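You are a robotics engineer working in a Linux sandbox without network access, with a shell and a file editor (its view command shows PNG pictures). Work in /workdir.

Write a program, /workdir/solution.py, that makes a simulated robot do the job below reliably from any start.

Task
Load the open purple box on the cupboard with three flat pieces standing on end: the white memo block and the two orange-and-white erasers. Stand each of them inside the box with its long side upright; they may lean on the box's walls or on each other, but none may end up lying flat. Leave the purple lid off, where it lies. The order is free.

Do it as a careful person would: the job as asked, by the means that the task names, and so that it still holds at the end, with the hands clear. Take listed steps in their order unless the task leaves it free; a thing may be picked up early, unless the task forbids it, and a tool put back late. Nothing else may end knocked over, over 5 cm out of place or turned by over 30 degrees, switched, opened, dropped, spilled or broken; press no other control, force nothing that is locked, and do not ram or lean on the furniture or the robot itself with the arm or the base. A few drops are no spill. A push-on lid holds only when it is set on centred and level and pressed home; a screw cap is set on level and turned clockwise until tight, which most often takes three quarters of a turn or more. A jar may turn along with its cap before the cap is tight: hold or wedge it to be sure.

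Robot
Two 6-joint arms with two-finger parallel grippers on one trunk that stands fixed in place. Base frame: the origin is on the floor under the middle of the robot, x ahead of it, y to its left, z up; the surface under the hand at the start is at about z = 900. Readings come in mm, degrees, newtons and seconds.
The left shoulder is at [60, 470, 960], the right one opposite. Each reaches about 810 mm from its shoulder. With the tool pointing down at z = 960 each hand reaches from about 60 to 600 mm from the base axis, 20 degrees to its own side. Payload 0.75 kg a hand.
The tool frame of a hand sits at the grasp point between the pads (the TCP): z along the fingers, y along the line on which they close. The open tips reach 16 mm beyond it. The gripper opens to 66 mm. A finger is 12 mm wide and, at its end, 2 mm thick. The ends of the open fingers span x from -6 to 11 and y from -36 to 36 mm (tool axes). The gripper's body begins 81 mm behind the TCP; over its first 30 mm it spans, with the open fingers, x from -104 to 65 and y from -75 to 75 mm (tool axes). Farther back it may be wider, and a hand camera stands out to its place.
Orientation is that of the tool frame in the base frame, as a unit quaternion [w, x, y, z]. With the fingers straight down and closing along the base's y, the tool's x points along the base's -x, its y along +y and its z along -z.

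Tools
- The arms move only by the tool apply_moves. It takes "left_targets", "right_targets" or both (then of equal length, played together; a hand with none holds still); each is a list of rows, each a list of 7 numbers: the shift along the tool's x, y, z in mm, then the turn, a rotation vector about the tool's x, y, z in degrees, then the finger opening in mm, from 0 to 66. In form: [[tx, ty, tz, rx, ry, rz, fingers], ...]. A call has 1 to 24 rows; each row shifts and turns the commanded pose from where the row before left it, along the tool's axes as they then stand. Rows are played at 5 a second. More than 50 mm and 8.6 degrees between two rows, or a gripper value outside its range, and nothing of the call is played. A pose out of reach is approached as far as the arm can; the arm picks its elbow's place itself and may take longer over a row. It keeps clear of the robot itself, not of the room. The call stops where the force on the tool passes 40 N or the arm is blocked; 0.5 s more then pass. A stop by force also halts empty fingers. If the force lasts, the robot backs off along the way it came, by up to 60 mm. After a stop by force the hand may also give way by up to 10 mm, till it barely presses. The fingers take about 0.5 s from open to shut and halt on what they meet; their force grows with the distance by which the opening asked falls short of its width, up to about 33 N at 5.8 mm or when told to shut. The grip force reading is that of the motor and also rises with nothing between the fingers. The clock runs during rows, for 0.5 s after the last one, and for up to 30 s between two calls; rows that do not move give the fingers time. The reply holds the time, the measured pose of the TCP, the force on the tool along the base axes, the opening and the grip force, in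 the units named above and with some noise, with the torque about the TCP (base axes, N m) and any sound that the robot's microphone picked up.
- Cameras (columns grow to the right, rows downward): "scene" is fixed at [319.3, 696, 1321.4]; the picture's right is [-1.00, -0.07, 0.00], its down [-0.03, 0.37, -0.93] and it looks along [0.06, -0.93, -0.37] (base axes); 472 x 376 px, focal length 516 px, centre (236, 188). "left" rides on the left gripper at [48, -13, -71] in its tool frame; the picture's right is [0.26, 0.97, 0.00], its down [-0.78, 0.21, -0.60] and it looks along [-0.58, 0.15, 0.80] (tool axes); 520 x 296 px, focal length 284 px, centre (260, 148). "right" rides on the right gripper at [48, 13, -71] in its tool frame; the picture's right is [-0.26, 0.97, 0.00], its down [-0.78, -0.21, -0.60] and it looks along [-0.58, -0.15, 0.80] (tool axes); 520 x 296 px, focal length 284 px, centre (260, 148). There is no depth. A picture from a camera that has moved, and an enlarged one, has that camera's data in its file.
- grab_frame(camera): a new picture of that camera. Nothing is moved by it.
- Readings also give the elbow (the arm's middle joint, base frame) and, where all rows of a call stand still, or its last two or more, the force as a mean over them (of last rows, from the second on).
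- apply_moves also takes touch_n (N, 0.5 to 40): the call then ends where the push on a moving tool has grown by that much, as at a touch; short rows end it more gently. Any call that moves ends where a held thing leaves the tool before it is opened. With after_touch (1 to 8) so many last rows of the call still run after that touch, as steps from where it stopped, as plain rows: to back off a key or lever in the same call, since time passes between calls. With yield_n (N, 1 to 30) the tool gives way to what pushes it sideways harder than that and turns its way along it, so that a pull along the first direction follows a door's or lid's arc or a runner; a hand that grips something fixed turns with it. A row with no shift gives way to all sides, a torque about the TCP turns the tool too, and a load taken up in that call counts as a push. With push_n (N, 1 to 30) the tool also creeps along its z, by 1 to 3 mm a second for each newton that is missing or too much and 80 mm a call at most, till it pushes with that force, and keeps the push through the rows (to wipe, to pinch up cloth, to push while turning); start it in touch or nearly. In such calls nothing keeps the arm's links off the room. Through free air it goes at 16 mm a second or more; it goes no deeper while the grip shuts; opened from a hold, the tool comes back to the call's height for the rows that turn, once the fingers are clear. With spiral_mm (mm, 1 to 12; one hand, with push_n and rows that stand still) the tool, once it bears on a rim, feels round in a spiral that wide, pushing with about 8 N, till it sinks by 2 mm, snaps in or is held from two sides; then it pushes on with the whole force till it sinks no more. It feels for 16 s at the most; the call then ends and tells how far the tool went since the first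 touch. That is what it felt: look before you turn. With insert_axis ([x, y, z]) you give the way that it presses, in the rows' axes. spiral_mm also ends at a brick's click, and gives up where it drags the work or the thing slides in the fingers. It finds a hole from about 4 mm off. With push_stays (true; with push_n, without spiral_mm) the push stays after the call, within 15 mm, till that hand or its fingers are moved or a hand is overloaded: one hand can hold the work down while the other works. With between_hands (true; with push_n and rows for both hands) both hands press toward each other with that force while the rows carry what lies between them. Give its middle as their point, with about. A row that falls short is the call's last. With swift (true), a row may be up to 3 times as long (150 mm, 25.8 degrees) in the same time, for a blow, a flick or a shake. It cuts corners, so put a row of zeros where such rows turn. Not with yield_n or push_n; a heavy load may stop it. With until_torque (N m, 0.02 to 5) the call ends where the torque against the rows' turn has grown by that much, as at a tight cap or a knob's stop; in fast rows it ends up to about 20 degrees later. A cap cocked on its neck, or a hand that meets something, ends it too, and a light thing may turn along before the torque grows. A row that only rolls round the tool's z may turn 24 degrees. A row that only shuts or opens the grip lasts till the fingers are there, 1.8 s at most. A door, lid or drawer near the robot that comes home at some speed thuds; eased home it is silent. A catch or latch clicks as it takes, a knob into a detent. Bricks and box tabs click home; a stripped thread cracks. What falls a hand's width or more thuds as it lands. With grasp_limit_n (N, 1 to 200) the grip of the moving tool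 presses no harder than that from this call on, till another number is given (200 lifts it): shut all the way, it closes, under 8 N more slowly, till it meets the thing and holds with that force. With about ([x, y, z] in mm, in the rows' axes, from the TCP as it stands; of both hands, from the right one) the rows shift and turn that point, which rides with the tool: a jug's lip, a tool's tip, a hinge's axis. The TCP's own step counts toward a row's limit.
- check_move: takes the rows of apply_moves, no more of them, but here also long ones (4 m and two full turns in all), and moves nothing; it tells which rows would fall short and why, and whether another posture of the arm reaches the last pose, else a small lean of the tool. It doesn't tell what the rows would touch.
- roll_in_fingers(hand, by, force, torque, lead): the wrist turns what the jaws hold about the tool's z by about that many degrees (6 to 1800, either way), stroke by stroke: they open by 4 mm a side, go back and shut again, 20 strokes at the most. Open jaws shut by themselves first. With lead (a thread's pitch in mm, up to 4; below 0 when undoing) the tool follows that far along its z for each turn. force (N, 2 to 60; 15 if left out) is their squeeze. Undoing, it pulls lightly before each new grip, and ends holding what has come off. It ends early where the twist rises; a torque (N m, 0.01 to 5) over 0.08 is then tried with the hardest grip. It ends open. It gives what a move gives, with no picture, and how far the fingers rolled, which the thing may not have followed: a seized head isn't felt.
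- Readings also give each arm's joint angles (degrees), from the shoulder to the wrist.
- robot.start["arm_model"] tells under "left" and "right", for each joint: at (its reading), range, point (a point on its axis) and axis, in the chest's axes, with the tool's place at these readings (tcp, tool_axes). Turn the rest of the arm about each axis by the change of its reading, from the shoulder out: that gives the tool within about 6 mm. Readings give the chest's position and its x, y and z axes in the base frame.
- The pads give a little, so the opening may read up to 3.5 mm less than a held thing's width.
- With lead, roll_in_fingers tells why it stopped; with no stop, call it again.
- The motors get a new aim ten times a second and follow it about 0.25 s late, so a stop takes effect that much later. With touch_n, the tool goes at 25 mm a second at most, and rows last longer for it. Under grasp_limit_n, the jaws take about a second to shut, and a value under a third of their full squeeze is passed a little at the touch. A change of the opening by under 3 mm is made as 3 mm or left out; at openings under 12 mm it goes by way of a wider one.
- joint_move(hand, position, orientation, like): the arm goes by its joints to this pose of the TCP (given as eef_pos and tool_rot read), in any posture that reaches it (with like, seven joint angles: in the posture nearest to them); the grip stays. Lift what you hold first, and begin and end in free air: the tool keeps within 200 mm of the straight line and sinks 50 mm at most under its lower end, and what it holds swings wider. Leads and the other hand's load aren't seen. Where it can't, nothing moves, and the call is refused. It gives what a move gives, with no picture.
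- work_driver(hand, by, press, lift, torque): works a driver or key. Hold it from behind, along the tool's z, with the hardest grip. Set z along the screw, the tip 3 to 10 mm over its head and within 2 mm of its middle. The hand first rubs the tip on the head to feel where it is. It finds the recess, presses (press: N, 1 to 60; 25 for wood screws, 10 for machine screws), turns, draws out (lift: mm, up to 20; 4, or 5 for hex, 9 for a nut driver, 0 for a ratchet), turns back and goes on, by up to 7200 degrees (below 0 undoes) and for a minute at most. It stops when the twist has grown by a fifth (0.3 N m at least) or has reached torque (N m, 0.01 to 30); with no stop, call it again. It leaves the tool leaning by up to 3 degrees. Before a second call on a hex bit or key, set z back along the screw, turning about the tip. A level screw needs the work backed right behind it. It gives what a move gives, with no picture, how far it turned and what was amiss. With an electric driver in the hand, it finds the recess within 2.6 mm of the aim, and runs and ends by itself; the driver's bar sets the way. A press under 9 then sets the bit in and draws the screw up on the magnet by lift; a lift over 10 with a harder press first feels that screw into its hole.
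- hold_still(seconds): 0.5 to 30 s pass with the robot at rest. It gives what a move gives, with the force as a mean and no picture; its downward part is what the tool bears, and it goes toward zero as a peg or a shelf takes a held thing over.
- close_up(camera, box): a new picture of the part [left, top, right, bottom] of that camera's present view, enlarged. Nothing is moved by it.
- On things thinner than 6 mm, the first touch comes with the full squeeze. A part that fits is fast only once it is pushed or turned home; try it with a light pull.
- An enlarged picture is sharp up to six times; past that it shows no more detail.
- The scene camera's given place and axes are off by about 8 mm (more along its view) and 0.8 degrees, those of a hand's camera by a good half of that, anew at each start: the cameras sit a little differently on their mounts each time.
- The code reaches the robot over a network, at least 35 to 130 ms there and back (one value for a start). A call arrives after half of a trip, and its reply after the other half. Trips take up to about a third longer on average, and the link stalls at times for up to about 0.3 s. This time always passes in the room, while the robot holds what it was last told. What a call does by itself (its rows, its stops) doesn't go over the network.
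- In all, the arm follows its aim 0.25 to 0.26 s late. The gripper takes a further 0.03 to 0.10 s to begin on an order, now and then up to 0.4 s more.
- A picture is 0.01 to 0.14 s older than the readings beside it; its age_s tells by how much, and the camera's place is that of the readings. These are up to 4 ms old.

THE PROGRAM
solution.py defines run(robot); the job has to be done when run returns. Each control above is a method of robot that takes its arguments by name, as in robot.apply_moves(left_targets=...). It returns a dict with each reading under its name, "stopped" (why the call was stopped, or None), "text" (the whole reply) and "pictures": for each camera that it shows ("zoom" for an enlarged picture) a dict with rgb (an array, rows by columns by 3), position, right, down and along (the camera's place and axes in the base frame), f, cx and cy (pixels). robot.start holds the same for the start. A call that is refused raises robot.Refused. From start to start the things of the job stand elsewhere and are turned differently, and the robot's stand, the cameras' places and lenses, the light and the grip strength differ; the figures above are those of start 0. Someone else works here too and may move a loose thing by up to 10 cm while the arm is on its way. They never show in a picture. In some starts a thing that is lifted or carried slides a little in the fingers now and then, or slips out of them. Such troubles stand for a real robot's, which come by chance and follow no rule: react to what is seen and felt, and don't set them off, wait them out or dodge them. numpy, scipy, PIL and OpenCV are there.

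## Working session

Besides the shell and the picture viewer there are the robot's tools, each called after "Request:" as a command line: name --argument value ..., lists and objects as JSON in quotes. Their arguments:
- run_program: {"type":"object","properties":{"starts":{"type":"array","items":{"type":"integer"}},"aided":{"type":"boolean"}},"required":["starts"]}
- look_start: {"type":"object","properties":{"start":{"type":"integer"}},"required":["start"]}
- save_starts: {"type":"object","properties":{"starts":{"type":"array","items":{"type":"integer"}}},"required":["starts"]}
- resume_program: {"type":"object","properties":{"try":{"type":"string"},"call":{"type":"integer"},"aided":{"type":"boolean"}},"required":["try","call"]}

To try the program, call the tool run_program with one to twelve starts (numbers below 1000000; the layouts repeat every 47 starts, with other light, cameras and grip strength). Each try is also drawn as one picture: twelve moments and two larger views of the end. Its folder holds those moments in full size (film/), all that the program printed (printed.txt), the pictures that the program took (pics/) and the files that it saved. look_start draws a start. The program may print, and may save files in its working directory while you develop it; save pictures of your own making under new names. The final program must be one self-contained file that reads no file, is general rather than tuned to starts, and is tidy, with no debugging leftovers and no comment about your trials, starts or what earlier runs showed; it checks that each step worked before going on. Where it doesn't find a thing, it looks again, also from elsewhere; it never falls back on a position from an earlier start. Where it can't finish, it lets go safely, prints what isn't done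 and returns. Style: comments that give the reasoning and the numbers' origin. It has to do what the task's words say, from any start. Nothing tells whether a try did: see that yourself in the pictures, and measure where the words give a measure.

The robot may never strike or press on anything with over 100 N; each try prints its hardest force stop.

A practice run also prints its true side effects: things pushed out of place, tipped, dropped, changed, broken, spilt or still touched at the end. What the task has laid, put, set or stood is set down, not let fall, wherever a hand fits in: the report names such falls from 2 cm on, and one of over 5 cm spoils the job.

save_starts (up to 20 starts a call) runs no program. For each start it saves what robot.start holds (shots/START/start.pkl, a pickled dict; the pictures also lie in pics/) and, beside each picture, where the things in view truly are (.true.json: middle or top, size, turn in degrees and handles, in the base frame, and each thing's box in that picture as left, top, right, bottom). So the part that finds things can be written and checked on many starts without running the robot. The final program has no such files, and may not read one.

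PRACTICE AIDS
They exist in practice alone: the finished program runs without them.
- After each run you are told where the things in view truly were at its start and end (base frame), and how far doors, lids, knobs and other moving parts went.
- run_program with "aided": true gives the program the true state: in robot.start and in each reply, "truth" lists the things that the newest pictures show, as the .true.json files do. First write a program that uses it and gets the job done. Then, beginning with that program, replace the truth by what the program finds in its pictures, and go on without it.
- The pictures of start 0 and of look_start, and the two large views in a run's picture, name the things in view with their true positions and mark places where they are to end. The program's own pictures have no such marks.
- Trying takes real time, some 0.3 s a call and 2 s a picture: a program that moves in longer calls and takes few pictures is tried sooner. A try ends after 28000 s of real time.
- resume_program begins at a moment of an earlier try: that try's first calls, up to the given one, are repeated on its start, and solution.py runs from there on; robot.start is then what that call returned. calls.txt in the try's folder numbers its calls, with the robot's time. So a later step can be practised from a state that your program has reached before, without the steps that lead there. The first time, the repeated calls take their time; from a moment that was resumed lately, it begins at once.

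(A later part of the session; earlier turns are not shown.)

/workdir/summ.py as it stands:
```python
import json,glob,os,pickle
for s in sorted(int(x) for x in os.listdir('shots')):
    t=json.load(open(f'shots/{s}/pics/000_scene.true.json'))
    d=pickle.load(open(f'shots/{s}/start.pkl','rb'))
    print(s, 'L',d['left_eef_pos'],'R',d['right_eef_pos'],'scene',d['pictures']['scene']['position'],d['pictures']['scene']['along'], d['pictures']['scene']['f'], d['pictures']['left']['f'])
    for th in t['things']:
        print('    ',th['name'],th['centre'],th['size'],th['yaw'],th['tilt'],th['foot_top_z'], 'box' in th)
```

```bash
cd /workdir; cat src/g_job.py; cat dev/wrap.py dev/extra.py dev/show.py dev/dbg.py
```

```text
# ---------------------------------------------------------------------------------------- job

AREA = np.array([(250, -400), (800, 450)])      # the part of the cupboard that the arms can reach
GRIP = 20                                       # N; ample for pieces of some 50 g
LEAN = {ERASER.name: 6, MEMO.name: 2}


def level_spread(picture, across, height, tilt, yaw):
    """Covariance, in the camera's axes, of a pose known to so many mm and degrees in the room's."""
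    axes = both_blocks(picture.camera[:3, :3].T)
    return axes @ np.diag([across, across, height, tilt, tilt, yaw]) ** 2 @ axes.T


def convincing(fit, shown):
    return fit is not None and fit.match > (.4 if shown < .5 else .48) and fit.shown > shown


class Job:
    def __init__(self, robot):
        self.arms = [Arm(robot, "left"), Arm(robot, "right")]
        self.survey = Survey(self.arms)
        self.box, self.pieces = None, []
        self.load = {}            # arm -> (piece, its pose in the tool frame)
        self.overviews = []       # (arm, picture) of the cupboard from above

    def things(self, but=None):
        held = [piece for piece, _ in self.load.values()]
        return [thing for thing in [self.box] + self.pieces if thing and thing is not but and thing not in held]

    # getting about

    def travel(self, arm, target):
        """Swings to target, by way of higher poses where the direct swing would come too low."""
        goal = arm.solve(target)
        if goal is None:
            raise Trouble(f"a pose is out of the {arm.name} arm's reach")
        piece, hold = self.load.get(arm, (None, None))

        def clear(start, end):
            tools = [arm.tool(joints) for joints in np.linspace(start, end, 12)]
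            load = piece and (piece.kind, hold)
            lowest = min(carry(tool @ hold, piece.kind.hull)[:, 2].min() if piece else tool[2, 3] - 20 for tool in tools)
            return lowest > TABLE + 30 and clearance(tools, arm.opening, self.things(), load) > 15

        def raised(tool, height):
            high = arm.within_reach(shifted(tool, (0, 0, max(0, TABLE + height - tool[2, 3]))))
            return tool if high is None else high

        for height in (0, 160, 220):
            first, last = (raised(tool, height) if height else tool for tool in (arm.tool(), target))
            start, end = arm.solve(first, 0), arm.solve(last, 0)
            if height == 220 or (start is not None and clear(start, end)):
                break
        if np.abs(first - arm.tool()).max() > 5:
            arm.move(first, 30)
        arm.swing(end)
        if np.abs(last - target).max() > 1:
            arm.move(target, 30)

    def park(self, arm):
        """Before its own shoulder, high up and out of the other arm's way."""
        self.travel(arm, tool_pose((270, 380 * arm.side, TABLE + 250), -20 * arm.side, 0))

    def bring(self, arm, target):
        """Takes one arm to work, after the other has made room."""
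        for other in self.arms:
            if other is not arm and other.tool()[1, 3] * other.side < 340:
                self.park(other)
        self.travel(arm, target)

    # looking

    def view(self, arm, subject=None, whole=None, around=None):
        """A picture in which the fingers, their load and what stands in the box hide what is behind."""
        picture = arm.picture(whole, around)
        arm.hide_fingers(picture)
        piece, hold = self.load.get(arm, (None, None))
        if piece and piece is not subject:
            picture.hide(carry(inverse(arm.mount) @ hold, piece.kind.hull), 5)
        for piece in self.pieces:
            if piece.standing and piece is not subject:
                picture.hide(carry(inverse(picture.camera) @ piece.pose, piece.kind.hull), 5)
        return picture

    def measure(self, arm, whole, thing, guess, shown):
        """Fits a thing near guess in the whole view, then in an enlarged one, and takes it in."""
        height, tilt = (2, 1) if arm.calibrated else (15, 4)
        kind, spread = thing.kind, level_spread(whole, 20, height, tilt, 10)
        rough = fit_thing(whole, kind, inverse(whole.camera) @ guess, spread, 8)
        if not convincing(rough, shown):
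            return False
        close = self.view(arm, thing, whole, whole.project(carry(rough.seen, kind.hull)))
        # The box is 2 mm from square, which only the enlarged picture can tell.
        fits = [fit_thing(close, kind, rough.seen @ pose(rot_z(quarter)), spread, 3)
                for quarter in ((0, 90) if kind is BOX else (0,))]
        fit = max(fits, key=lambda fit: fit.match if fit else 0)
        if not convincing(fit, shown):
            return False
        self.survey.add(arm, close, thing, fit)
        return True

    def look(self, arm, thing, radius=130, shown=.45):
        """Looks for a thing where it was, and else within radius of there."""
        whole = self.view(arm, thing)
        if arm.calibrated and self.measure(arm, whole, thing, thing.pose, shown):
            return True
        place = thing.pose[:2, 3]
        for guess in search(whole, thing.kind, place - radius, place + radius):
            if not self.known(thing.kind, guess, but=thing) and self.measure(arm, whole, thing, guess, max(shown, .45)):
                return True
        return False

    def known(self, kind, place, but=None):
        """Whether another thing of this kind is known to lie there."""
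        return any(thing.kind is kind and np.linalg.norm((thing.pose - place)[:2, 3]) < 20 for thing in self.things(but))

    def aimed(self, arm, target, aside, tilt, roll):
        """The nearest pose that shows target between the fingertips, the hand pointing aside from
        the line from the shoulder."""
        frame = tool_pose((0, 0, 0), bearing(target - arm.shoulder) + aside, tilt, roll)
        camera = frame @ arm.mount
        for distance in range(210, 420, 15):
            tool = shifted(frame, target - carry(camera, np.array([0, -.1, 1]) * distance))
            if tool[2, 3] > TABLE + 125 and arm.solve(tool, 20) is not None:
                return tool
        return None

    def overlook(self, arm, x, y, tilt):
        """High over the cupboard, with the camera on top of the hand and looking down."""
        self.bring(arm, arm.within_reach(tool_pose((x, y * arm.side, TABLE + 250), 0, tilt, 180)))

    def find_mount(self, arm):
        """The fingertips must show against something bright, so one picture is not trusted alone."""
        mounts = []
        for view in ((400, 90, 35), (400, 10, 30), (450, 150, 25), (360, 50, 35), (480, 60, 30)):
            self.overlook(arm, *view)
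            mount = fit_mount(arm.picture(), arm.reported_mount, arm.width)
            if mount is not None and any(np.abs(difference(mount, other)).max() < .7 for other in mounts):
                arm.mount = mount
                return
            mounts += [] if mount is None else [mount]
        raise Trouble(f"the {arm.name} camera does not show its fingertips")

    def discover(self, arm, picture, kinds):
        """Takes in the things of these kinds that the picture shows and that are still missing."""
        for kind in kinds:
            for guess in search(picture, kind, *AREA):
                count = sum(thing.kind is kind for thing in [self.box] + self.pieces if thing)
                thing = Thing(kind, guess)
                if count < (2 if kind is ERASER else 1) and not self.known(kind, guess) \
                        and self.measure(arm, picture, thing, guess, .7):
                    if kind is BOX:
                        self.box = thing
                    else:
                        self.pieces.append(thing)

    def sweep(self, kinds, enough):
        """Looks over the cupboard, from more and more places, until enough() is found."""
        places = [(450, 230, 55), (450, 70, 55), (420, 70, 30), (420, 230, 30)]
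        more = [(480, 0, 62), (480, 150, 62), (480, 320, 55), (380, 0, 20), (380, 150, 20), (380, 320, 30)]
        for views in (places, more):
            for arm in sorted(self.arms, key=lambda arm: arm.tool()[1, 3] * arm.side):
                for view in views:
                    if enough():
                        return
                    self.overlook(arm, *view)
                    self.discover(arm, self.view(arm), kinds)
        if not enough():
            raise Trouble("not everything was found on the cupboard")

    def calibrate(self, arm):
        """Looks at the box from postures like those of the work to come."""
        good = 0
        for posture in [(20, 50, 180), (-25, 55, 180), (-45, 35, 180), (45, 35, 180), (0, 5, 0), (45, 10, 0),
                        (-45, 10, 0), (15, 65, 180), (-20, 20, 0), (25, 25, 0), (-12, 40, 180)]:
            tool = self.aimed(arm, self.box.pose[:3, 3], *posture)
            if tool is not None and good < 6:
                self.bring(arm, tool)
                good += self.look(arm, self.box)
        if good < 3:
            raise Trouble(f"the {arm.name} camera does not make out the box")
        arm.calibrated = True

    # handling

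    def pick(self, piece, plan):
        """Takes the piece up, aiming afresh from each picture on the way to it."""
        arm, kind = plan.arm, piece.kind
        self.bring(arm, plan.look)
        arm.grip(open_for(kind))
        for stage in ("over", "grasp"):
            before = piece.pose
            if not self.look(arm, piece, shown=.3):
                raise Trouble(f"the {kind.name} is not where it was")
            if np.linalg.norm((piece.pose - before)[:2, 3]) > 12:
                raise Trouble(f"the {kind.name} has been moved")
            plan = plan_pick(arm, kind, piece.pose, plan.end, plan.tilt, self.things(piece))
            if plan is None:
                raise Trouble(f"the {kind.name} can't be taken as planned")
            arm.move(getattr(plan, stage), 8)
            if arm.settle(getattr(plan, stage)) > 3:
                raise Trouble(f"the fingers do not get round the {kind.name}")
        arm.grip(0, grasp_limit_n=GRIP)
        if abs(arm.width - kind.size[1]) > 4:
            raise Trouble(f"the fingers shut to {arm.width} mm on the {kind.name}")
        self.load[arm], piece.spot = (piece, inverse(arm.tool()) @ piece.pose), None
        self.check_hold(arm)
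        arm.move(plan.over, 8)
        arm.move(plan.lifted, 20)
        self.check_hold(arm)

    def check_hold(self, arm):
        """Measures how the piece sits in the fingers; returns by how many mm its corners have moved."""
        piece, hold = self.load[arm]
        kind = piece.kind
        whole = self.view(arm, piece)
        axes = both_blocks(arm.mount[:3, :3].T)
        spread = axes @ np.diag([4, 1, 4, 1, 8, 1]) ** 2 @ axes.T
        fit = fit_thing(whole, kind, inverse(arm.mount) @ hold, spread, 4)
        close = self.view(arm, piece, whole, whole.project(carry(inverse(arm.mount) @ hold, kind.hull)))
        fit = fit and fit_thing(close, kind, fit.seen, spread, 2)
        return fit

    def put(self, arm, end):
        """Stands the held piece in the box."""
        piece, hold = self.load[arm]
        kind = piece.kind

        def planned():
            others = [other for other in self.pieces if other.standing]
            plan = best_put(arm, kind, hold, stands(kind, end, LEAN[kind.name], self.box, others), self.things())
            if plan is None:
                raise Trouble(f"there is no way into the box with the {kind.name}")
            return plan

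        plan = planned()
        self.travel(arm, plan.ready)
        self.check_hold(arm)
        self.look(arm, self.box, shown=.25)
        plan = planned()
        arm.move(plan.entry)
        arm.settle(plan.entry, 1.5)
        self.check_hold(arm)
        before = self.box.pose
        self.look(arm, self.box, shown=.25)
        down = self.box.pose @ inverse(before) @ plan.down
        near = nudged(down, difference(plan.entry, plan.down) * .1)
        arm.move(near, 8)
        arm.settle(near)
        arm.move(down, 3)
        self.check_hold(arm)
        piece.pose = arm.tool() @ hold
        arm.grip(release_for(kind))
        del self.load[arm]
        piece.standing = True
        self.view(arm, piece)
        arm.move(plan.back, 8)
        self.view(arm, piece)
        arm.move(plan.ready, 20)
        self.view(arm, piece)

    def choose(self, piece):
        kind, options = piece.kind, []
        others = [other for other in self.pieces if other.standing]
        for end in (1, -1):
            places = None
            for arm, tilt in itertools.product(self.arms, (20, 25, 30, 35, 40, 45)):
                pick = plan_pick(arm, kind, piece.pose, end, tilt, self.things(piece))
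                if pick:
                    places = places or stands(kind, end, LEAN[kind.name], self.box, others)
                    put = best_put(arm, kind, inverse(grasp_frame(kind, end, tilt)), places, self.things(piece))
                    if put:
                        options.append((pick.cost + put.cost + abs(tilt - 33) / 10, pick))
        return min(options, key=lambda option: option[0])[1] if options else None

    def do(self):
        for arm in self.arms:
            # Straight up first: the hand may start among tall things.
            here = arm.tool()
            arm.move(arm.within_reach(shifted(here, (min(0, 290 - here[0, 3]), 0, max(0, TABLE + 270 - here[2, 3])))), 30)
        for arm in self.arms:
            self.park(arm)
        for arm in self.arms:
            self.find_mount(arm)
        self.sweep([BOX], lambda: self.box)
        for arm in self.arms[::-1]:
            self.calibrate(arm)
        self.sweep([MEMO, ERASER], lambda: len(self.pieces) == 3)
        for piece in sorted(self.pieces, key=lambda piece: piece.kind is MEMO):
            plan = self.choose(piece)
            if plan is None:
                print("no direct way for", piece.kind.name)
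                continue
            self.pick(piece, plan)
            self.put(plan.arm, plan.end)
        for arm in self.arms:
            self.park(arm)


def run(robot):
    Job(robot).do()
"dev wrapper: runs main with logging"
import sys,pickle,time,traceback,numpy as np
sys.path.insert(0,'/workdir/dev')
import main as m, dbg, cv2
LOG=open('log.txt','w'); state={'t':0,'truth':None,'n':0,'calls':0}; PICS=[]; FITS=[]
def log(*a): print('[%d %.0f]'%(state['calls'],state['t']),*a,file=LOG,flush=True)
r1=lambda v:np.round(v,1)
def P(M): return '%s yaw %.1f tilt %.1f'%(r1(M[:3,3]),m.bearing(M[:,0]),np.degrees(np.arccos(np.clip(M[2,2],-1,1))))
class Proxy:
    def __init__(s,r): s.r=r; s.start=r.start; s.Refused=r.Refused
    def __getattr__(s,n):
        f=getattr(s.r,n)
        def g(**k):
            x=f(**k); state['calls']+=1; state['t']=x.get('time_s',state['t']); state['reply']=x
            if x.get('truth'): state['truth']=x['truth']
            if x.get('stopped'): log('STOP',x['text'][:600])
            if n in('apply_moves','joint_move'):
                ex=[l for l in x['text'].split('\n') if l and 'joints allow' not in l and not l.startswith(('left_','right_','time_s','chest'))]
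                if ex and ex!=state.get('ex'): log('  text',' | '.join(ex)[:300]); state['ex']=ex
            for p in (x.get('pictures') or {}).values(): state['shot']=p
            return x
        return g
def hook(obj,name,after=None,before=None):
    f=getattr(obj,name)
    def g(*a,**k):
        if before: before(*a,**k)
        t=time.process_time()
        try: r=f(*a,**k)
        except m.Trouble as e:
            if not getattr(e,'told',0): log('TROUBLE in',name,e); e.told=1
            raise
        state['dt']=time.process_time()-t
        if after: after(r,*a,**k)
        return r
    setattr(obj,name,g)
def tr():
    T=state['truth']; T=T.get('things',T) if isinstance(T,dict) else T
    return ' '.join('%s%s y%s t%s;'%(t['name'][:4],[int(v) for t0 in [t['centre']] for v in t0],t.get('yaw'),t.get('tilt')) for t in T or [] if t['name'] in('eraser','memo block') and 'centre' in t)
def onpic(p,arm,*a,**k):
    p.id=len(PICS); p.call=state['calls']; PICS.append(dict(shot=state['shot'],arm=arm.name,cast=p.cast,joints=p.joints,camera=p.camera,mount=arm.mount,width=arm.width,truth=state['truth'],call=state['calls'],pic=p))
def onfit(f,p,kind,guess,spread,slack):
    FITS.append(dict(id=p.id,kind=kind.name,guess=guess,spread=spread,slack=slack,fit=f and tuple(f)))
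def install():
    hook(m.Arm,'picture',onpic); hook(m,'fit_thing',onfit)
    hook(m.Arm,'settle',lambda r,a,t,*x,**k: log('  settle',a.name,'%.1f'%r,r1(m.difference(a.tool(),t))))
    hook(m.Arm,'move',lambda r,a,t,*x,**k: log('  move',a.name,r1(t[:3,3]),'err',r1(m.difference(a.tool(),t)),'q',np.round(a.joints),'F',state['reply'][a.name+'_ft_force']))
    hook(m.Arm,'swing',lambda r,a,q: log('  swing',a.name,r1(a.tool()[:3,3]),'q',np.round(a.joints),'dq',r1(a.joints-q)))
    hook(m.Arm,'grip',lambda r,a,o,**k: log('  grip',a.name,o,a.width,state['reply'][a.name+'_finger_force']))
    def b(s,a,p,t,f): state['c0']=s.cost; state['p0']=t.pose
    hook(m.Survey,'add',lambda r,s,a,p,t,f: log(' seen#%d'%p.id,a.name,t.kind.name,'%.2f/%.2f'%(f.match,f.shown),'spot',t.spot,'dc %.1f'%(s.cost-state['c0']),P(t.pose),'d',r1(m.difference(t.pose,state['p0'])[:3])),b)
    hook(m.Job,'look',lambda r,j,a,t,**k: r or log(' LOOK FAILED #%d'%(len(PICS)-1),t.kind.name))
    hook(m.Job,'calibrate',lambda r,j,a: log('calibrated',a.name,r1(a.errors)))
    hook(m.Job,'find_mount',lambda r,j,a: log('mount',a.name,r1(m.difference(a.mount,a.reported_mount))))
    hook(m.Job,'pick',None,lambda j,p,pl,*x: log('PICK',p.kind.name,pl.arm.name,pl.end,pl.tilt,'cost %.1f'%pl.cost))
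    hook(m.Job,'choose',lambda r,*a: log('choose %.1fs'%state['dt']))
    import extra; extra.install(m,hook,log,state,PICS,FITS,tr,P)
def run(robot,fn=None):
    install()
    try: (fn or m.run)(Proxy(robot))
    except Exception: log(traceback.format_exc()); traceback.print_exc(limit=-2,file=sys.stdout)
    for p in PICS: p['hidden']=p.pop('pic').hidden>.5
    pickle.dump(dict(pics=PICS,fits=FITS,start=dict(robot.start)),open('log.pkl','wb'))
    print('done t',state['t'],'calls',state['calls'])
import numpy as np
def install(m,hook,log,state,PICS,FITS,tr,P):
    def ch(f,j,a):
        p,h=j.load[a]; log(' hold#%d'%(len(PICS)-1),f and '%.2f/%.2f %s'%(f.match,f.shown,np.round(m.difference(a.mount@f.seen,h),1)),'expect',P(a.tool()@h),'w',a.width,tr())
    hook(m.Job,'check_hold',ch)
    hook(m.Job,'put',lambda r,j,a,e: log('PUT done',[P(p.pose) for p in j.pieces if p.standing],tr()))
"show.py run out ids... : pictures with their fits"
from dbg import *
import sys
KINDS={k.name:k for k in(m.BOX,m.MEMO,m.ERASER)}
def load(run): return pickle.load(open(f'/workdir/runs/{run}/log.pkl','rb'))
def pic(d):
    p=m.Picture(d['shot'],d['cast']); p.hidden=d['hidden'].astype(np.float32); p.camera=d['camera']; p.joints=d['joints']; return p
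if __name__=='__main__':
    L=load(sys.argv[1]); ids=[]; ims=[]
    for a in sys.argv[2:]:
        x=a.split('-'); ids+=list(range(int(x[0]),int(x[-1])+1))
    for i in ids:
        if i>=len(L['pics']): continue
        p=pic(L['pics'][i]); im=image(p); s='#%d c%d'%(i,L['pics'][i]['call'])
        for f in [f for f in L['fits'] if f['id']==i][-3:]:
            k=KINDS[f['kind']]; draw(im,p,k,f['guess'],(0,0,255))
            if f['fit']: draw(im,p,k,f['fit'][0]); s+=' %.2f/%.2f'%f['fit'][2:4]
        ims.append(text(im,s))
    sheet(ims,'m1.png')
import main as m, numpy as np, cv2, pickle
np.set_printoptions(linewidth=200,suppress=True)
def image(p,sc=1):
    im=(255*(p.rgb[:,:,::-1]/255)**.7).astype(np.uint8); im[p.hidden>.5]=im[p.hidden>.5]//2+np.array([50,0,0],np.uint8)
    return cv2.resize(im,None,fx=sc,fy=sc,interpolation=cv2.INTER_CUBIC) if sc!=1 else im.copy()
def draw(im,p,kind,Z,col=(0,255,0),sc=1):
    for c,X,n in m.outlines(p,kind,Z):
        for u in (p.project(X)+.5)*sc-.5:
            if abs(u).max()<5000: cv2.circle(im,tuple(np.round(u).astype(int)),0 if sc==1 else 1,col,-1)
    return im
def text(im,s,y=12): cv2.putText(im,s,(2,y),0,.42,(0,255,255),1,cv2.LINE_AA); return im
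def sheet(ims,name,n=3):
    ims=list(ims)
    while len(ims)%n: ims.append(ims[0]*0)
    cv2.imwrite('/workdir/pics/'+name,np.vstack([np.hstack(ims[i:i+n]) for i in range(0,len(ims),n)]))
def truth(t):
    k={'memo block':m.MEMO,'eraser':m.ERASER,'slot box':m.BOX}.get(t['name'])
    if k is None or 'centre' not in t: return None,None
    return k,m.pose(m.rot_z(t['yaw']+(90 if k is m.MEMO else 0)),t['centre'])
```

```bash
cd /workdir; python3 summ.py; cat runs/007_start7/log.txt | cut -c1-220 | tail -70; ls runs/007_start7 runs/007_start7/film
```

```text
0 L [273.4, 97.1, 1089.5] R [273.3, -98.9, 1090.0] scene [ 319.3  696.  1321.4] [ 0.0643 -0.9265 -0.3707] 516.5 283.8
     memo block [479.0, 24.0, 907.0] [58.0, 82.0, 14.0] 42.0 0 [900.0, 914.0] True
     eraser [353.0, 144.0, 906.0] [62.0, 22.0, 12.0] 24.0 0 [900.0, 912.0] True
     eraser [429.0, -72.0, 906.0] [62.0, 22.0, 12.0] 106.0 0 [900.0, 912.0] True
     slot box [540.0, -116.0, 929.0] [100.0, 102.0, 59.0] 82.0 0 [900.0, 959.0] True
     slotted lid [580.0, -240.0, 904.0] [100.0, 102.0, 8.0] 0.0 0 [900.0, 908.0] False
     notebook [580.0, 330.0, 906.0] [155.0, 210.0, 13.0] 90.0 0 [900.0, 913.0] False
1 L [300.2, 188.4, 1091.0] R [265.8, -117.4, 1089.8] scene [ 510.2 -720.7 1282.8] [-0.1738  0.9324 -0.3169] 516.2 283.8
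     memo block [627.0, 185.0, 907.0] [58.0, 82.0, 14.0] 126.0 0 [900.0, 914.0] True
     eraser [310.0, 53.0, 906.0] [62.0, 22.0, 12.0] 89.0 0 [900.0, 912.0] True
     eraser [455.0, -31.0, 906.0] [62.0, 22.0, 12.0] 36.0 0 [900.0, 912.0] True
     slotted lid [580.0, -190.0, 904.0] [100.0, 102.0, 8.0] 0.0 0 [900.0, 908.0] True
     notebook [580.0, 380.0, 906.0] [155.0, 210.0, 13.0] 90.0 0 [900.0, 913.0] True
     slot box [621.0, -45.0, 929.0] [100.0, 102.0, 59.0] -141.0 0 [900.0, 959.0] True
     book [543.0, 526.0, 1017.0] [32.0, 160.0, 235.0] -90.0 0 [900.0, 1135.0] True
     glue stick [380.0, 600.0, 948.0] [25.0, 24.0, 97.0] 0.0 0 [900.0, 997.0] True
3 L [311.9, 168.7, 1089.9] R [280.4, -75.1, 1088.9] scene [  65.8  734.2 1212.6] [ 0.4786 -0.8554 -0.1983] 516.5 283.8
     memo block [572.0, 106.0, 907.0] [58.0, 82.0, 14.0] -72.0 0 [900.0, 914.0] True
     eraser [481.0, 172.0, 906.0] [62.0, 22.0, 12.0] 134.0 0 [900.0, 912.0] True
     eraser [347.0, -57.0, 906.0] [62.0, 22.0, 12.0] 134.0 0 [900.0, 912.0] True
     slot box [576.0, -11.0, 929.0] [100.0, 102.0, 59.0] 169.0 0 [900.0, 959.0] True
     slotted lid [580.0, -190.0, 904.0] [100.0, 102.0, 8.0] 0.0 0 [900.0, 908.0] True
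     notebook [580.0, 380.0, 906.0] [155.0, 210.0, 13.0] 90.0 0 [900.0, 913.0] True
     book [543.0, 526.0, 1017.0] [32.0, 160.0, 235.0] -90.0 0 [900.0, 1135.0] False
4 L [267.2, 114.1, 1121.3] R [281.5, -70.0, 1089.1] scene [ 214.3  755.  1368.6] [ 0.3178 -0.8777 -0.3585] 488.9 283.8
     memo block [701.0, 161.0, 907.0] [58.0, 82.0, 14.0] 58.0 0 [900.0, 914.0] True
     eraser [433.0, 63.0, 906.0] [62.0, 22.0, 12.0] 173.0 0 [900.0, 912.0] True
     eraser [445.0, -32.0, 906.0] [62.0, 22.0, 12.0] 88.0 0 [900.0, 912.0] True
     slot box [639.0, 8.0, 929.0] [100.0, 102.0, 59.0] 46.0 0 [900.0, 959.0] True
     slotted lid [630.0, -240.0, 904.0] [100.0, 102.0, 8.0] 0.0 0 [900.0, 908.0] True
6 L [284.8, 210.9, 1142.2] R [300.6, -470.0, 1157.5] scene [ -15.5  752.7 1251.5] [ 0.4977 -0.8241 -0.2705] 440.5 283.8
     memo block [613.0, 254.0, 907.0] [58.0, 82.0, 14.0] 153.0 0 [900.0, 914.0] True
     eraser [461.0, 275.0, 906.0] [62.0, 22.0, 12.0] -37.0 0 [900.0, 912.0] True
     eraser [338.0, -12.0, 906.0] [62.0, 22.0, 12.0] 99.0 0 [900.0, 912.0] True
     slot box [499.0, 42.0, 929.0] [100.0, 102.0, 59.0] 9.0 0 [900.0, 959.0] True
     notebook [580.0, 430.0, 906.0] [155.0, 210.0, 13.0] 90.0 0 [900.0, 913.0] True
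7 L [371.7, 273.8, 1090.8] R [279.4, -77.0, 1089.1] scene [ 150.7  806.2 1223.8] [ 0.2292 -0.9478 -0.2218] 516.5 283.8
     memo block [433.0, 196.0, 907.0] [58.0, 82.0, 14.0] 160.0 0 [900.0, 914.0] True
     eraser [329.0, 132.0, 906.0] [62.0, 22.0, 12.0] 19.0 0 [900.0, 912.0] True
     eraser [362.0, 8.0, 906.0] [62.0, 22.0, 12.0] -106.0 0 [900.0, 912.0] True
     notebook [580.0, 430.0, 906.0] [155.0, 210.0, 13.0] 90.0 0 [900.0, 913.0] True
     slot box [544.0, 50.0, 929.0] [100.0, 102.0, 59.0] -63.0 0 [900.0, 959.0] True
     book [543.0, 576.0, 1017.0] [32.0, 160.0, 235.0] -90.0 0 [900.0, 1135.0] False
     slotted lid [580.0, -140.0, 904.0] [100.0, 102.0, 8.0] 0.0 0 [900.0, 908.0] True
     book [543.0, 613.0, 1017.0] [32.0, 160.0, 235.0] -90.0 0 [900.0, 1135.0] False
8 L [377.9, 323.0, 1090.8] R [289.5, -22.4, 1088.9] scene [ 523.6 -605.2 1241.5] [-0.2046  0.9454 -0.2535] 470.0 283.8
     memo block [602.0, 280.0, 907.0] [58.0, 82.0, 14.0] -180.0 0 [900.0, 914.0] True
     eraser [402.0, 119.0, 906.0] [62.0, 22.0, 12.0] -102.0 0 [900.0, 912.0] True
     eraser [345.0, 78.0, 906.0] [62.0, 22.0, 12.0] -53.0 0 [900.0, 912.0] True
     notebook [580.0, 480.0, 906.0] [155.0, 210.0, 13.0] 90.0 0 [900.0, 913.0] True
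     slotted lid [580.0, -90.0, 904.0] [100.0, 102.0, 8.0] 0.0 0 [900.0, 908.0] True
     book [543.0, 626.0, 1017.0] [32.0, 160.0, 235.0] -90.0 0 [900.0, 1135.0] True
     book [543.0, 663.0, 1017.0] [32.0, 160.0, 235.0] -90.0 0 [900.0, 1135.0] True
     slot box [640.0, 99.0, 929.0] [100.0, 102.0, 59.0] 53.0 0 [900.0, 959.0] True
     glue stick [380.0, 700.0, 948.0] [25.0, 24.0, 97.0] 0.0 0 [900.0, 997.0] True
     book [543.0, 700.0, 1017.0] [32.0, 160.0, 235.0] -90.0 0 [900.0, 1135.0] True
9 L [293.9, 750.4, 1076.9] R [284.3, -57.0, 1088.6] scene [-290.6  896.6 1237. ] [ 0.7595 -0.6289 -0.1665] 428.7 283.8
     memo block [561.0, 195.0, 907.0] [58.0, 82.0, 14.0] -107.0 0 [900.0, 914.0] True
     eraser [409.0, 162.0, 906.0] [62.0, 22.0, 12.0] -124.0 0 [900.0, 912.0] True
     eraser [511.0, -184.0, 906.0] [62.0, 22.0, 12.0] -17.0 0 [900.0, 912.0] True
     glue stick [430.0, 650.0, 948.0] [25.0, 24.0, 97.0] 0.0 0 [900.0, 997.0] True
     book [593.0, 650.0, 1017.0] [32.0, 160.0, 235.0] -90.0 0 [900.0, 1135.0] True
     book [593.0, 613.0, 1017.0] [32.0, 160.0, 235.0] -90.0 0 [900.0, 1135.0] True
     book [593.0, 576.0, 1017.0] [32.0, 160.0, 235.0] -90.0 0 [900.0, 1135.0] True
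     slot box [560.0, 88.0, 929.0] [100.0, 102.0, 59.0] -93.0 0 [900.0, 959.0] True
     slotted lid [630.0, -140.0, 904.0] [100.0, 102.0, 8.0] 0.0 0 [900.0, 908.0] True
10 L [312.9, 732.8, 1076.0] R [264.5, -118.7, 1131.3] scene [ 373.6 -604.2 1431.9] [-0.019   0.8362 -0.5481] 456.2 283.8
     memo block [628.0, 239.0, 907.0] [58.0, 82.0, 14.0] 43.0 0 [900.0, 914.0] True
     eraser [392.0, 10.0, 906.0] [62.0, 22.0, 12.0] -116.0 0 [900.0, 912.0] True
     eraser [455.0, -172.0, 906.0] [62.0, 22.0, 12.0] -20.0 0 [900.0, 912.0] True
     glue stick [380.0, 650.0, 948.0] [25.0, 24.0, 97.0] 0.0 0 [900.0, 997.0] True
     book [543.0, 650.0, 1017.0] [32.0, 160.0, 235.0] -90.0 0 [900.0, 1135.0] True
     book [543.0, 613.0, 1017.0] [32.0, 160.0, 235.0] -90.0 0 [900.0, 1135.0] True
     book [543.0, 576.0, 1017.0] [32.0, 160.0, 235.0] -90.0 0 [900.0, 1135.0] True
     slot box [509.0, 33.0, 929.0] [100.0, 102.0, 59.0] 19.0 0 [900.0, 959.0] True
     slotted lid [580.0, -140.0, 904.0] [100.0, 102.0, 8.0] 0.0 0 [900.0, 908.0] True
     notebook [580.0, 430.0, 906.0] [155.0, 210.0, 13.0] 90.0 0 [900.0, 913.0] True
11 L [298.0, 191.9, 1090.8] R [275.0, -93.5, 1090.0] scene [ 552.6 -667.3 1183.2] [-0.2708  0.9439 -0.1887] 516.5 283.8
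     memo block [543.0, 164.0, 907.0] [58.0, 82.0, 14.0] -100.0 0 [900.0, 914.0] True
     eraser [411.0, 102.0, 906.0] [62.0, 22.0, 12.0] 141.0 0 [900.0, 912.0] True
     eraser [373.0, 9.0, 906.0] [62.0, 22.0, 12.0] -117.0 0 [900.0, 912.0] True
     slot box [561.0, -46.0, 929.0] [100.0, 102.0, 59.0] 73.0 0 [900.0, 959.0] True
     slotted lid [580.0, -190.0, 904.0] [100.0, 102.0, 8.0] 0.0 0 [900.0, 908.0] True
     notebook [580.0, 380.0, 906.0] [155.0, 210.0, 13.0] 90.0 0 [900.0, 913.0] True
     book [543.0, 526.0, 1017.0] [32.0, 160.0, 235.0] -90.0 0 [900.0, 1135.0] True
     glue stick [380.0, 600.0, 948.0] [25.0, 24.0, 97.0] 0.0 0 [900.0, 997.0] True
     book [543.0, 563.0, 1017.0] [32.0, 160.0, 235.0] -90.0 0 [900.0, 1135.0] True
12 L [374.3, 283.2, 1090.8] R [300.7, -470.1, 1158.1] scene [-386.7  467.8 1225.3] [ 0.8377 -0.5079 -0.2008] 453.1 283.8
     memo block [633.0, 289.0, 907.0] [58.0, 82.0, 14.0] 102.0 0 [900.0, 914.0] True
     eraser [327.0, 211.0, 906.0] [62.0, 22.0, 12.0] 91.0 0 [900.0, 912.0] True
     eraser [394.0, 46.0, 906.0] [62.0, 22.0, 12.0] -164.0 0 [900.0, 912.0] True
     slot box [633.0, 139.0, 929.0] [100.0, 102.0, 59.0] 173.0 0 [900.0, 959.0] True
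     slotted lid [580.0, 10.0, 904.0] [100.0, 102.0, 8.0] 0.0 0 [900.0, 908.0] True
     notebook [580.0, 580.0, 906.0] [155.0, 210.0, 13.0] 90.0 0 [900.0, 913.0] False
13 L [313.1, 166.3, 1090.7] R [273.6, -96.5, 1122.6] scene [  63.7  739.8 1252.2] [ 0.5002 -0.8325 -0.2382] 516.5 283.8
     memo block [619.0, 121.0, 907.0] [58.0, 82.0, 14.0] 3.0 0 [900.0, 914.0] True
     eraser [526.0, 188.0, 906.0] [62.0, 22.0, 12.0] -8.0 0 [900.0, 912.0] True
     eraser [341.0, -67.0, 906.0] [62.0, 22.0, 12.0] -126.0 0 [900.0, 912.0] True
     slot box [557.0, -22.0, 929.0] [100.0, 102.0, 59.0] 48.0 0 [900.0, 959.0] True
     slotted lid [580.0, -190.0, 904.0] [100.0, 102.0, 8.0] 0.0 0 [900.0, 908.0] True
     notebook [580.0, 380.0, 906.0] [155.0, 210.0, 13.0] 90.0 0 [900.0, 913.0] True
     book [543.0, 526.0, 1017.0] [32.0, 160.0, 235.0] -90.0 0 [900.0, 1135.0] False
15 L [311.8, 169.1, 1090.6] R [278.0, -84.6, 1089.5] scene [ 370.8 -608.9 1380.6] [-0.0274  0.8932 -0.4488] 505.4 283.8
     memo block [533.0, 240.0, 907.0] [58.0, 82.0, 14.0] 148.0 0 [900.0, 914.0] True
     eraser [536.0, 143.0, 906.0] [62.0, 22.0, 12.0] 27.0 0 [900.0, 912.0] True
     eraser [388.0, -55.0, 906.0] [62.0, 22.0, 12.0] 112.0 0 [900.0, 912.0] True
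     slot box [590.0, 28.0, 929.0] [100.0, 102.0, 59.0] -107.0 0 [900.0, 959.0] True
     slotted lid [580.0, -190.0, 904.0] [100.0, 102.0, 8.0] 0.0 0 [900.0, 908.0] True
     notebook [580.0, 380.0, 906.0] [155.0, 210.0, 13.0] 90.0 0 [900.0, 913.0] True
     book [543.0, 526.0, 1017.0] [32.0, 160.0, 235.0] -90.0 0 [900.0, 1135.0] True
16 L [358.6, 680.2, 1076.7] R [300.6, -187.3, 1113.6] scene [ 606.2 -945.2 1530.7] [-0.1816  0.8575 -0.4814] 516.5 283.8
     memo block [474.0, 80.0, 907.0] [58.0, 82.0, 14.0] -68.0 0 [900.0, 914.0] True
     eraser [376.0, -69.0, 906.0] [62.0, 22.0, 12.0] -45.0 0 [900.0, 912.0] True
     eraser [553.0, -156.0, 906.0] [62.0, 22.0, 12.0] -167.0 0 [900.0, 912.0] True
     glue stick [380.0, 500.0, 948.0] [25.0, 24.0, 97.0] 0.0 0 [900.0, 997.0] True
     book [543.0, 500.0, 1017.0] [32.0, 160.0, 235.0] -90.0 0 [900.0, 1135.0] True
     book [543.0, 463.0, 1017.0] [32.0, 160.0, 235.0] -90.0 0 [900.0, 1135.0] True
     book [543.0, 426.0, 1017.0] [32.0, 160.0, 235.0] -90.0 0 [900.0, 1135.0] True
     slotted lid [580.0, -290.0, 904.0] [100.0, 102.0, 8.0] 0.0 0 [900.0, 908.0] True
     slot box [661.0, -133.0, 929.0] [100.0, 102.0, 59.0] -167.0 0 [900.0, 959.0] True
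17 L [308.7, 174.3, 1090.3] R [280.3, -74.8, 1089.8] scene [ 623.1  696.6 1352.7] [-0.3088 -0.8514 -0.4239] 500.7 283.8
     memo block [407.0, 183.0, 907.0] [58.0, 82.0, 14.0] -78.0 0 [900.0, 914.0] True
     eraser [506.0, 168.0, 906.0] [62.0, 22.0, 12.0] 45.0 0 [900.0, 912.0] True
     eraser [398.0, -224.0, 906.0] [62.0, 22.0, 12.0] 94.0 0 [900.0, 912.0] True
     slotted lid [580.0, -190.0, 904.0] [100.0, 102.0, 8.0] 0.0 0 [900.0, 908.0] True
     slot box [617.0, -23.0, 929.0] [100.0, 102.0, 59.0] 148.0 0 [900.0, 959.0] True
     notebook [580.0, 380.0, 906.0] [155.0, 210.0, 13.0] 90.0 0 [900.0, 913.0] False
     book [543.0, 526.0, 1017.0] [32.0, 160.0, 235.0] -90.0 0 [900.0, 1135.0] True
18 L [274.0, 95.6, 1089.6] R [271.3, -100.2, 1089.6] scene [ 228.5  735.3 1271.7] [ 0.2263 -0.9329 -0.2803] 516.5 283.8
     memo block [402.0, 85.0, 907.0] [58.0, 82.0, 14.0] -93.0 0 [900.0, 914.0] True
     eraser [513.0, 149.0, 906.0] [62.0, 22.0, 12.0] -23.0 0 [900.0, 912.0] True
     eraser [385.0, -143.0, 906.0] [62.0, 22.0, 12.0] -149.0 0 [900.0, 912.0] True
     slotted lid [580.0, -240.0, 904.0] [100.0, 102.0, 8.0] 0.0 0 [900.0, 908.0] True
     notebook [580.0, 330.0, 906.0] [155.0, 210.0, 13.0] 90.0 0 [900.0, 913.0] True
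     slot box [681.0, -62.0, 929.0] [100.0, 102.0, 59.0] 61.0 0 [900.0, 959.0] True
19 L [327.3, 260.8, 1127.4] R [287.8, -37.6, 1088.8] scene [ 576.7  830.9 1383.5] [-0.2106 -0.8713 -0.4432] 516.5 283.8
     memo block [646.0, 206.0, 907.0] [58.0, 82.0, 14.0] -45.0 0 [900.0, 914.0] True
     eraser [339.0, 197.0, 906.0] [62.0, 22.0, 12.0] -63.0 0 [900.0, 912.0] True
     eraser [341.0, 58.0, 906.0] [62.0, 22.0, 12.0] 118.0 0 [900.0, 912.0] True
     slot box [491.0, 78.0, 929.0] [100.0, 102.0, 59.0] -1.0 0 [900.0, 959.0] True
     slotted lid [580.0, -90.0, 904.0] [100.0, 102.0, 8.0] 0.0 0 [900.0, 908.0] True
     notebook [580.0, 480.0, 906.0] [155.0, 210.0, 13.0] 90.0 0 [900.0, 913.0] False
     book [543.0, 626.0, 1017.0] [32.0, 160.0, 235.0] -90.0 0 [900.0, 1135.0] True
[39 46]   move right [ 526.1  -16.3 1026.1] err [ 0.8 -0.  -6.8 -0.5  0.4 -0.1] q [ 38.  29.  78.  64.  26. 109.] F [4.0, 0.5, 5.8]
[41 46]  seen#12 right box 0.88/0.88 spot 0 dc 2.7 [543.3  54.  929.1] yaw 117.9 tilt 0.5 d [-0.2 -1.1 -0.4]
[43 49]   swing right [ 377.3    3.8 1078.7] q [ 60.  37.  32. -12.  94.  33.] dq [ 0.  -0.  -0.5 -0.   0.3 -0.4]
[45 49]  seen#14 right box 1.00/1.00 spot 0 dc 3.9 [541.9  54.7 929.2] yaw 118.2 tilt 0.3 d [-1.4  0.7  0.1]
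[47 52]   swing right [ 479.   -64.9 1024.4] q [ 39.  33.  52.  13.  75. -32.] dq [-0.1  0.1  0.1  0.4 -0.1 -0.3]
[49 52]  seen#16 right box 0.97/1.00 spot 0 dc 3.6 [541.6  53.5 929.6] yaw 118.3 tilt 0.3 d [-0.3 -1.1  0.4]
[49 52] calibrated right [ 0.1 -0.2  0.3  1.1 -0.8 -3.   0.  -0.  -0.4 -0.   0.2  0.7  0.2  0.1 -0. ]
[51 55]   swing right [ 269.1 -381.3 1151.2] q [ 23. -22.  94.  -1. 109.   6.] dq [-0.1 -0.1 -0.1 -0.2  0.3  0.1]
[53 58]   swing left [ 495.    86.1 1044.4] q [-48.  17.  83.  35.  39. 133.] dq [-0.1  0.1  0.2  0.2  0.1 -0.3]
[55 58]  seen#18 left box 0.94/0.94 spot 0 dc 0.6 [544.9  50.9 929.2] yaw 118.1 tilt 0.1 d [ 3.3 -2.6 -0.4]
[57 63]   swing left [ 530.   116.  1038.6] q [ -28.   20.   82.  -50.   41. -113.] dq [ 0.1  0.   0.3 -0.1  0.2  0.5]
[59 63]  seen#20 left box 0.95/1.00 spot 0 dc 0.4 [546.   50.  929.3] yaw 118.0 tilt 0.0 d [ 1.1 -0.9  0. ]
[61 68]   swing left [ 477.7   97.2 1018.7] q [-50.  12. 104.  88.  20.  83.] dq [ 0.   1.   0.   0.1 -0.2  0.4]
[63 68]  seen#22 left box 0.95/0.94 spot 0 dc 0.9 [546.3  49.9 929.5] yaw 117.7 tilt 0.1 d [ 0.3 -0.1  0.2]
[65 72]   swing left [ 481.9  133.  1028.4] q [-36.  24.  64.  -7.  74.  25.] dq [ 0.   0.2 -0.   0.1  0.4  0. ]
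[67 72]  seen#24 left box 0.83/1.00 spot 0 dc 2.6 [545.8  51.3 929.2] yaw 117.7 tilt 0.4 d [-0.5  1.4 -0.3]
[69 75]   swing left [ 423.3   67.1 1021.8] q [-54.  23.  68.  17.  69. -41.] dq [ 0.1  0.8  0.  -0.2 -0.1  0.3]
[71 75]  seen#26 left box 0.97/1.00 spot 0 dc 0.7 [545.6  51.4 929.4] yaw 117.9 tilt 0.1 d [-0.2  0.1  0.2]
[73 78]   swing left [ 536.3   87.2 1050.8] q [ -36.   27.   63.  -12.   52. -159.] dq [ 0.   0.   0.5  0.  -0.3  0.3]
[75 78]  seen#28 left box 0.81/1.00 spot 1 dc 32.2 [545.6  51.9 930.9] yaw 118.3 tilt 2.8 d [-0.   0.5  1.5]
[75 78] calibrated left [ 0.9  0.  -0.2 -1.6  0.5  0.9  0.1 -0.3 -0.1 -1.5 -0.3 -0.3 -0.1  0.1  0. ]
[77 84]   swing left [ 451.3  228.6 1143.2] q [-48.  -5.  95.  48.  56. 118.] dq [-0.1  0.8 -0.   0.1  0.4 -0. ]
[79 84]  seen#30 left memo block 1.00/1.00 spot 2 dc 1.4 [434.8 196.5 907.5] yaw 70.0 tilt 0.3 d [-2.1 -0.5  0.4]
[81 87]   swing left [ 449.5   70.3 1147.5] q [-61.  21.  60.  50.  72. 115.] dq [-0.  -0.1  0.5  0.  -0.1  0.1]
[84 90]   swing left [ 414.4   78.2 1148. ] q [-58.  30.  34.  27.  98. 130.] dq [ 0.   0.4 -0.4 -0.1  0.5  0.5]
[86 90]  seen#33 left eraser 0.73/1.00 spot 3 dc 10.2 [366.4   8.4 905.7] yaw -106.5 tilt 1.3 d [ 0.6  1.8 -0.1]
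[88 94]   swing left [ 421.6  227.5 1144.4] q [-43.   1.  77.  21.  80. 138.] dq [ 0.1  0.9 -0.2 -0.4  0.1  0.4]
[91 98]   swing left [ 271.2  379.1 1147.7] q [-24. -22.  95.   1. 107.  -4.] dq [ 0.   0.5  0.  -0.1  0.1 -0. ]
[93 102]   swing right [ 449.8 -229.5 1147.8] q [  47.   -5.   95.  -47.   57. -116.] dq [ 0.   0.2  0.1  0.2  0.1 -0.3]
[96 105]   swing right [ 449.9  -69.7 1152.3] q [  61.   22.   59.  -49.   74. -112.] dq [ 0.   0.3 -1.   0.2  0.7  0.1]
[99 108]   swing right [ 416.1  -73.7 1151.3] q [  57.   31.   31.  -26.  100. -129.] dq [-0.  -0.1 -0.2  0.5  0.1 -0.4]
[102 111]   swing right [ 419.4 -228.6 1149.2] q [  43.    1.   77.  -21.   81. -135.] dq [-0.1  0.1 -0.2  0.7  0.1 -0.7]
[105 114]   swing right [ 475.7   -7.5 1153.2] q [  63.   39.   34.  -55.   76. -115.] dq [ 0.   0.4 -1.2  0.2  0.1 -0.1]
[108 118]   swing right [ 480.  -150.4 1149.2] q [  53.    8.   82.  -58.   59. -105.] dq [ 0.   0.1  0.  -0.   0.2  0.5]
[111 120]   swing right [ 479.3 -319.2 1148.6] q [  31.  -12.  102.  -36.   46. -132.] dq [ 0.   0.   0.   0.6  0.1 -0.3]
[114 124]   swing right [ 342.5  -65.  1151.9] q [  62.   29.   32.  -19.  109. -122.] dq [ 0.1  0.1 -0.7  0.4  0.4  0.5]
[117 128]   swing right [ 378.9 -148.7 1149.4] q [  52.   13.   57.  -16.   98. -129.] dq [-0.   0.1 -0.1  0.6  0.  -0.4]
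[120 131]   swing right [ 379.8 -320.2 1149.9] q [  35.  -16.   95.  -18.   78. -143.] dq [ 0.1 -0.   0.  -0.3  0.1 -0.2]
[123 135]   swing right [ 269.4 -379.2 1154.3] q [ 23. -22.  94.  -0. 109.   6.] dq [-0.3 -0.2 -0.7  0.6  0.3  0.1]
[125 138]   swing left [ 475.8    7.4 1147.9] q [-63.  39.  35.  55.  75. 118.] dq [ 0.   0.2 -0.  -0.2 -0.2  0.4]
[128 142]   swing left [ 481.6  146.9 1142.6] q [-54.   9.  82.  58.  57. 109.] dq [-0.1  1.  -0.3 -0.1  0.2  0.2]
[131 145]   swing left [ 482.6  317.9 1144.1] q [-31. -11. 101.  36.  45. 134.] dq [ 0.1  0.9 -0.2 -0.6 -0.   0.5]
[134 148]   swing left [ 344.1   66.  1147.9] q [-63.  29.  33.  20. 108. 125.] dq [-0.1  0.1  0.3  0.1  0.   0.2]
[136 148]  seen#49 left eraser 0.91/1.00 spot 4 dc 5.7 [332.2 131.5 905.9] yaw 19.4 tilt 0.9 d [ 0.9 -0.8  0.1]
[136 148] choose 2.8s
[136 148] PICK eraser left 1 35 cost 0.0
[138 155]   swing left [387.7  72.6 979.3] q [-39.  23.  81. -35.  67.  79.] dq [-0.1  0.8 -0.2  0.4 -0.1 -0.2]
[139 156]   grip left 38.0 38.1 0.1
[141 156]  seen#51 left eraser 0.88/1.00 spot 3 dc 16.7 [364.6   4.9 904.6] yaw -106.3 tilt 0.8 d [-1.8 -3.4 -1.1]
[142 159]   move left [373.5  35.3 935.8] err [ 0.6  0.1  0.2  0.1 -0.4 -0.3] q [-44.  27.  83. -36.  58.  80.] F [3.3, -0.7, 5.7]
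[142 159]   settle left 0.6 [ 0.6  0.1  0.2  0.1 -0.4 -0.3]
[143 159]  LOOK FAILED #52 eraser
[143 159] TROUBLE in pick the eraser is not where it was
[143 159] Traceback (most recent call last):
  File "/workdir/dev/wrap.py", line 59, in run
    try: (fn or m.run)(Proxy(robot))
         ~~~~~~~~~~~~~^^^^^^^^^^^^^^
  File "/workdir/dev/main.py", line 1180, in run
    Job(robot).do()
    ~~~~~~~~~~~~~^^
  File "/workdir/dev/main.py", line 1173, in do
    self.pick(piece, plan)
    ~~~~~~~~~^^^^^^^^^^^^^
  File "/workdir/dev/wrap.py", line 28, in g
    try: r=f(*a,**k)
           ~^^^^^^^^
  File "/workdir/dev/main.py", line 1075, in pick
    raise Trouble(f"the {kind.name} is not where it was")
main.Trouble: the eraser is not where it was

runs/007_start7:
calls.txt
film
film.png
log.pkl
log.txt
pics
printed.txt
solution.py

runs/007_start7/film:
00_0s.png
01_10s.png
02_27s.png
03_37s.png
04_49s.png
05_63s.png
06_83s.png
07_98s.png
08_110s.png
09_124s.png
10_147s.png
11_159s.png
```

View /workdir/start0/pics/000_scene.png

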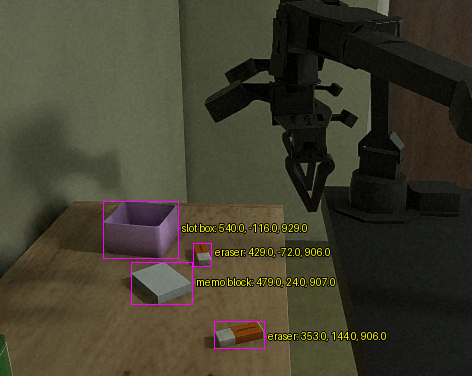

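```bash
cd /workdir/dev; python3 show.py 007_start7 48-52 33
```

```text
(no output)
```

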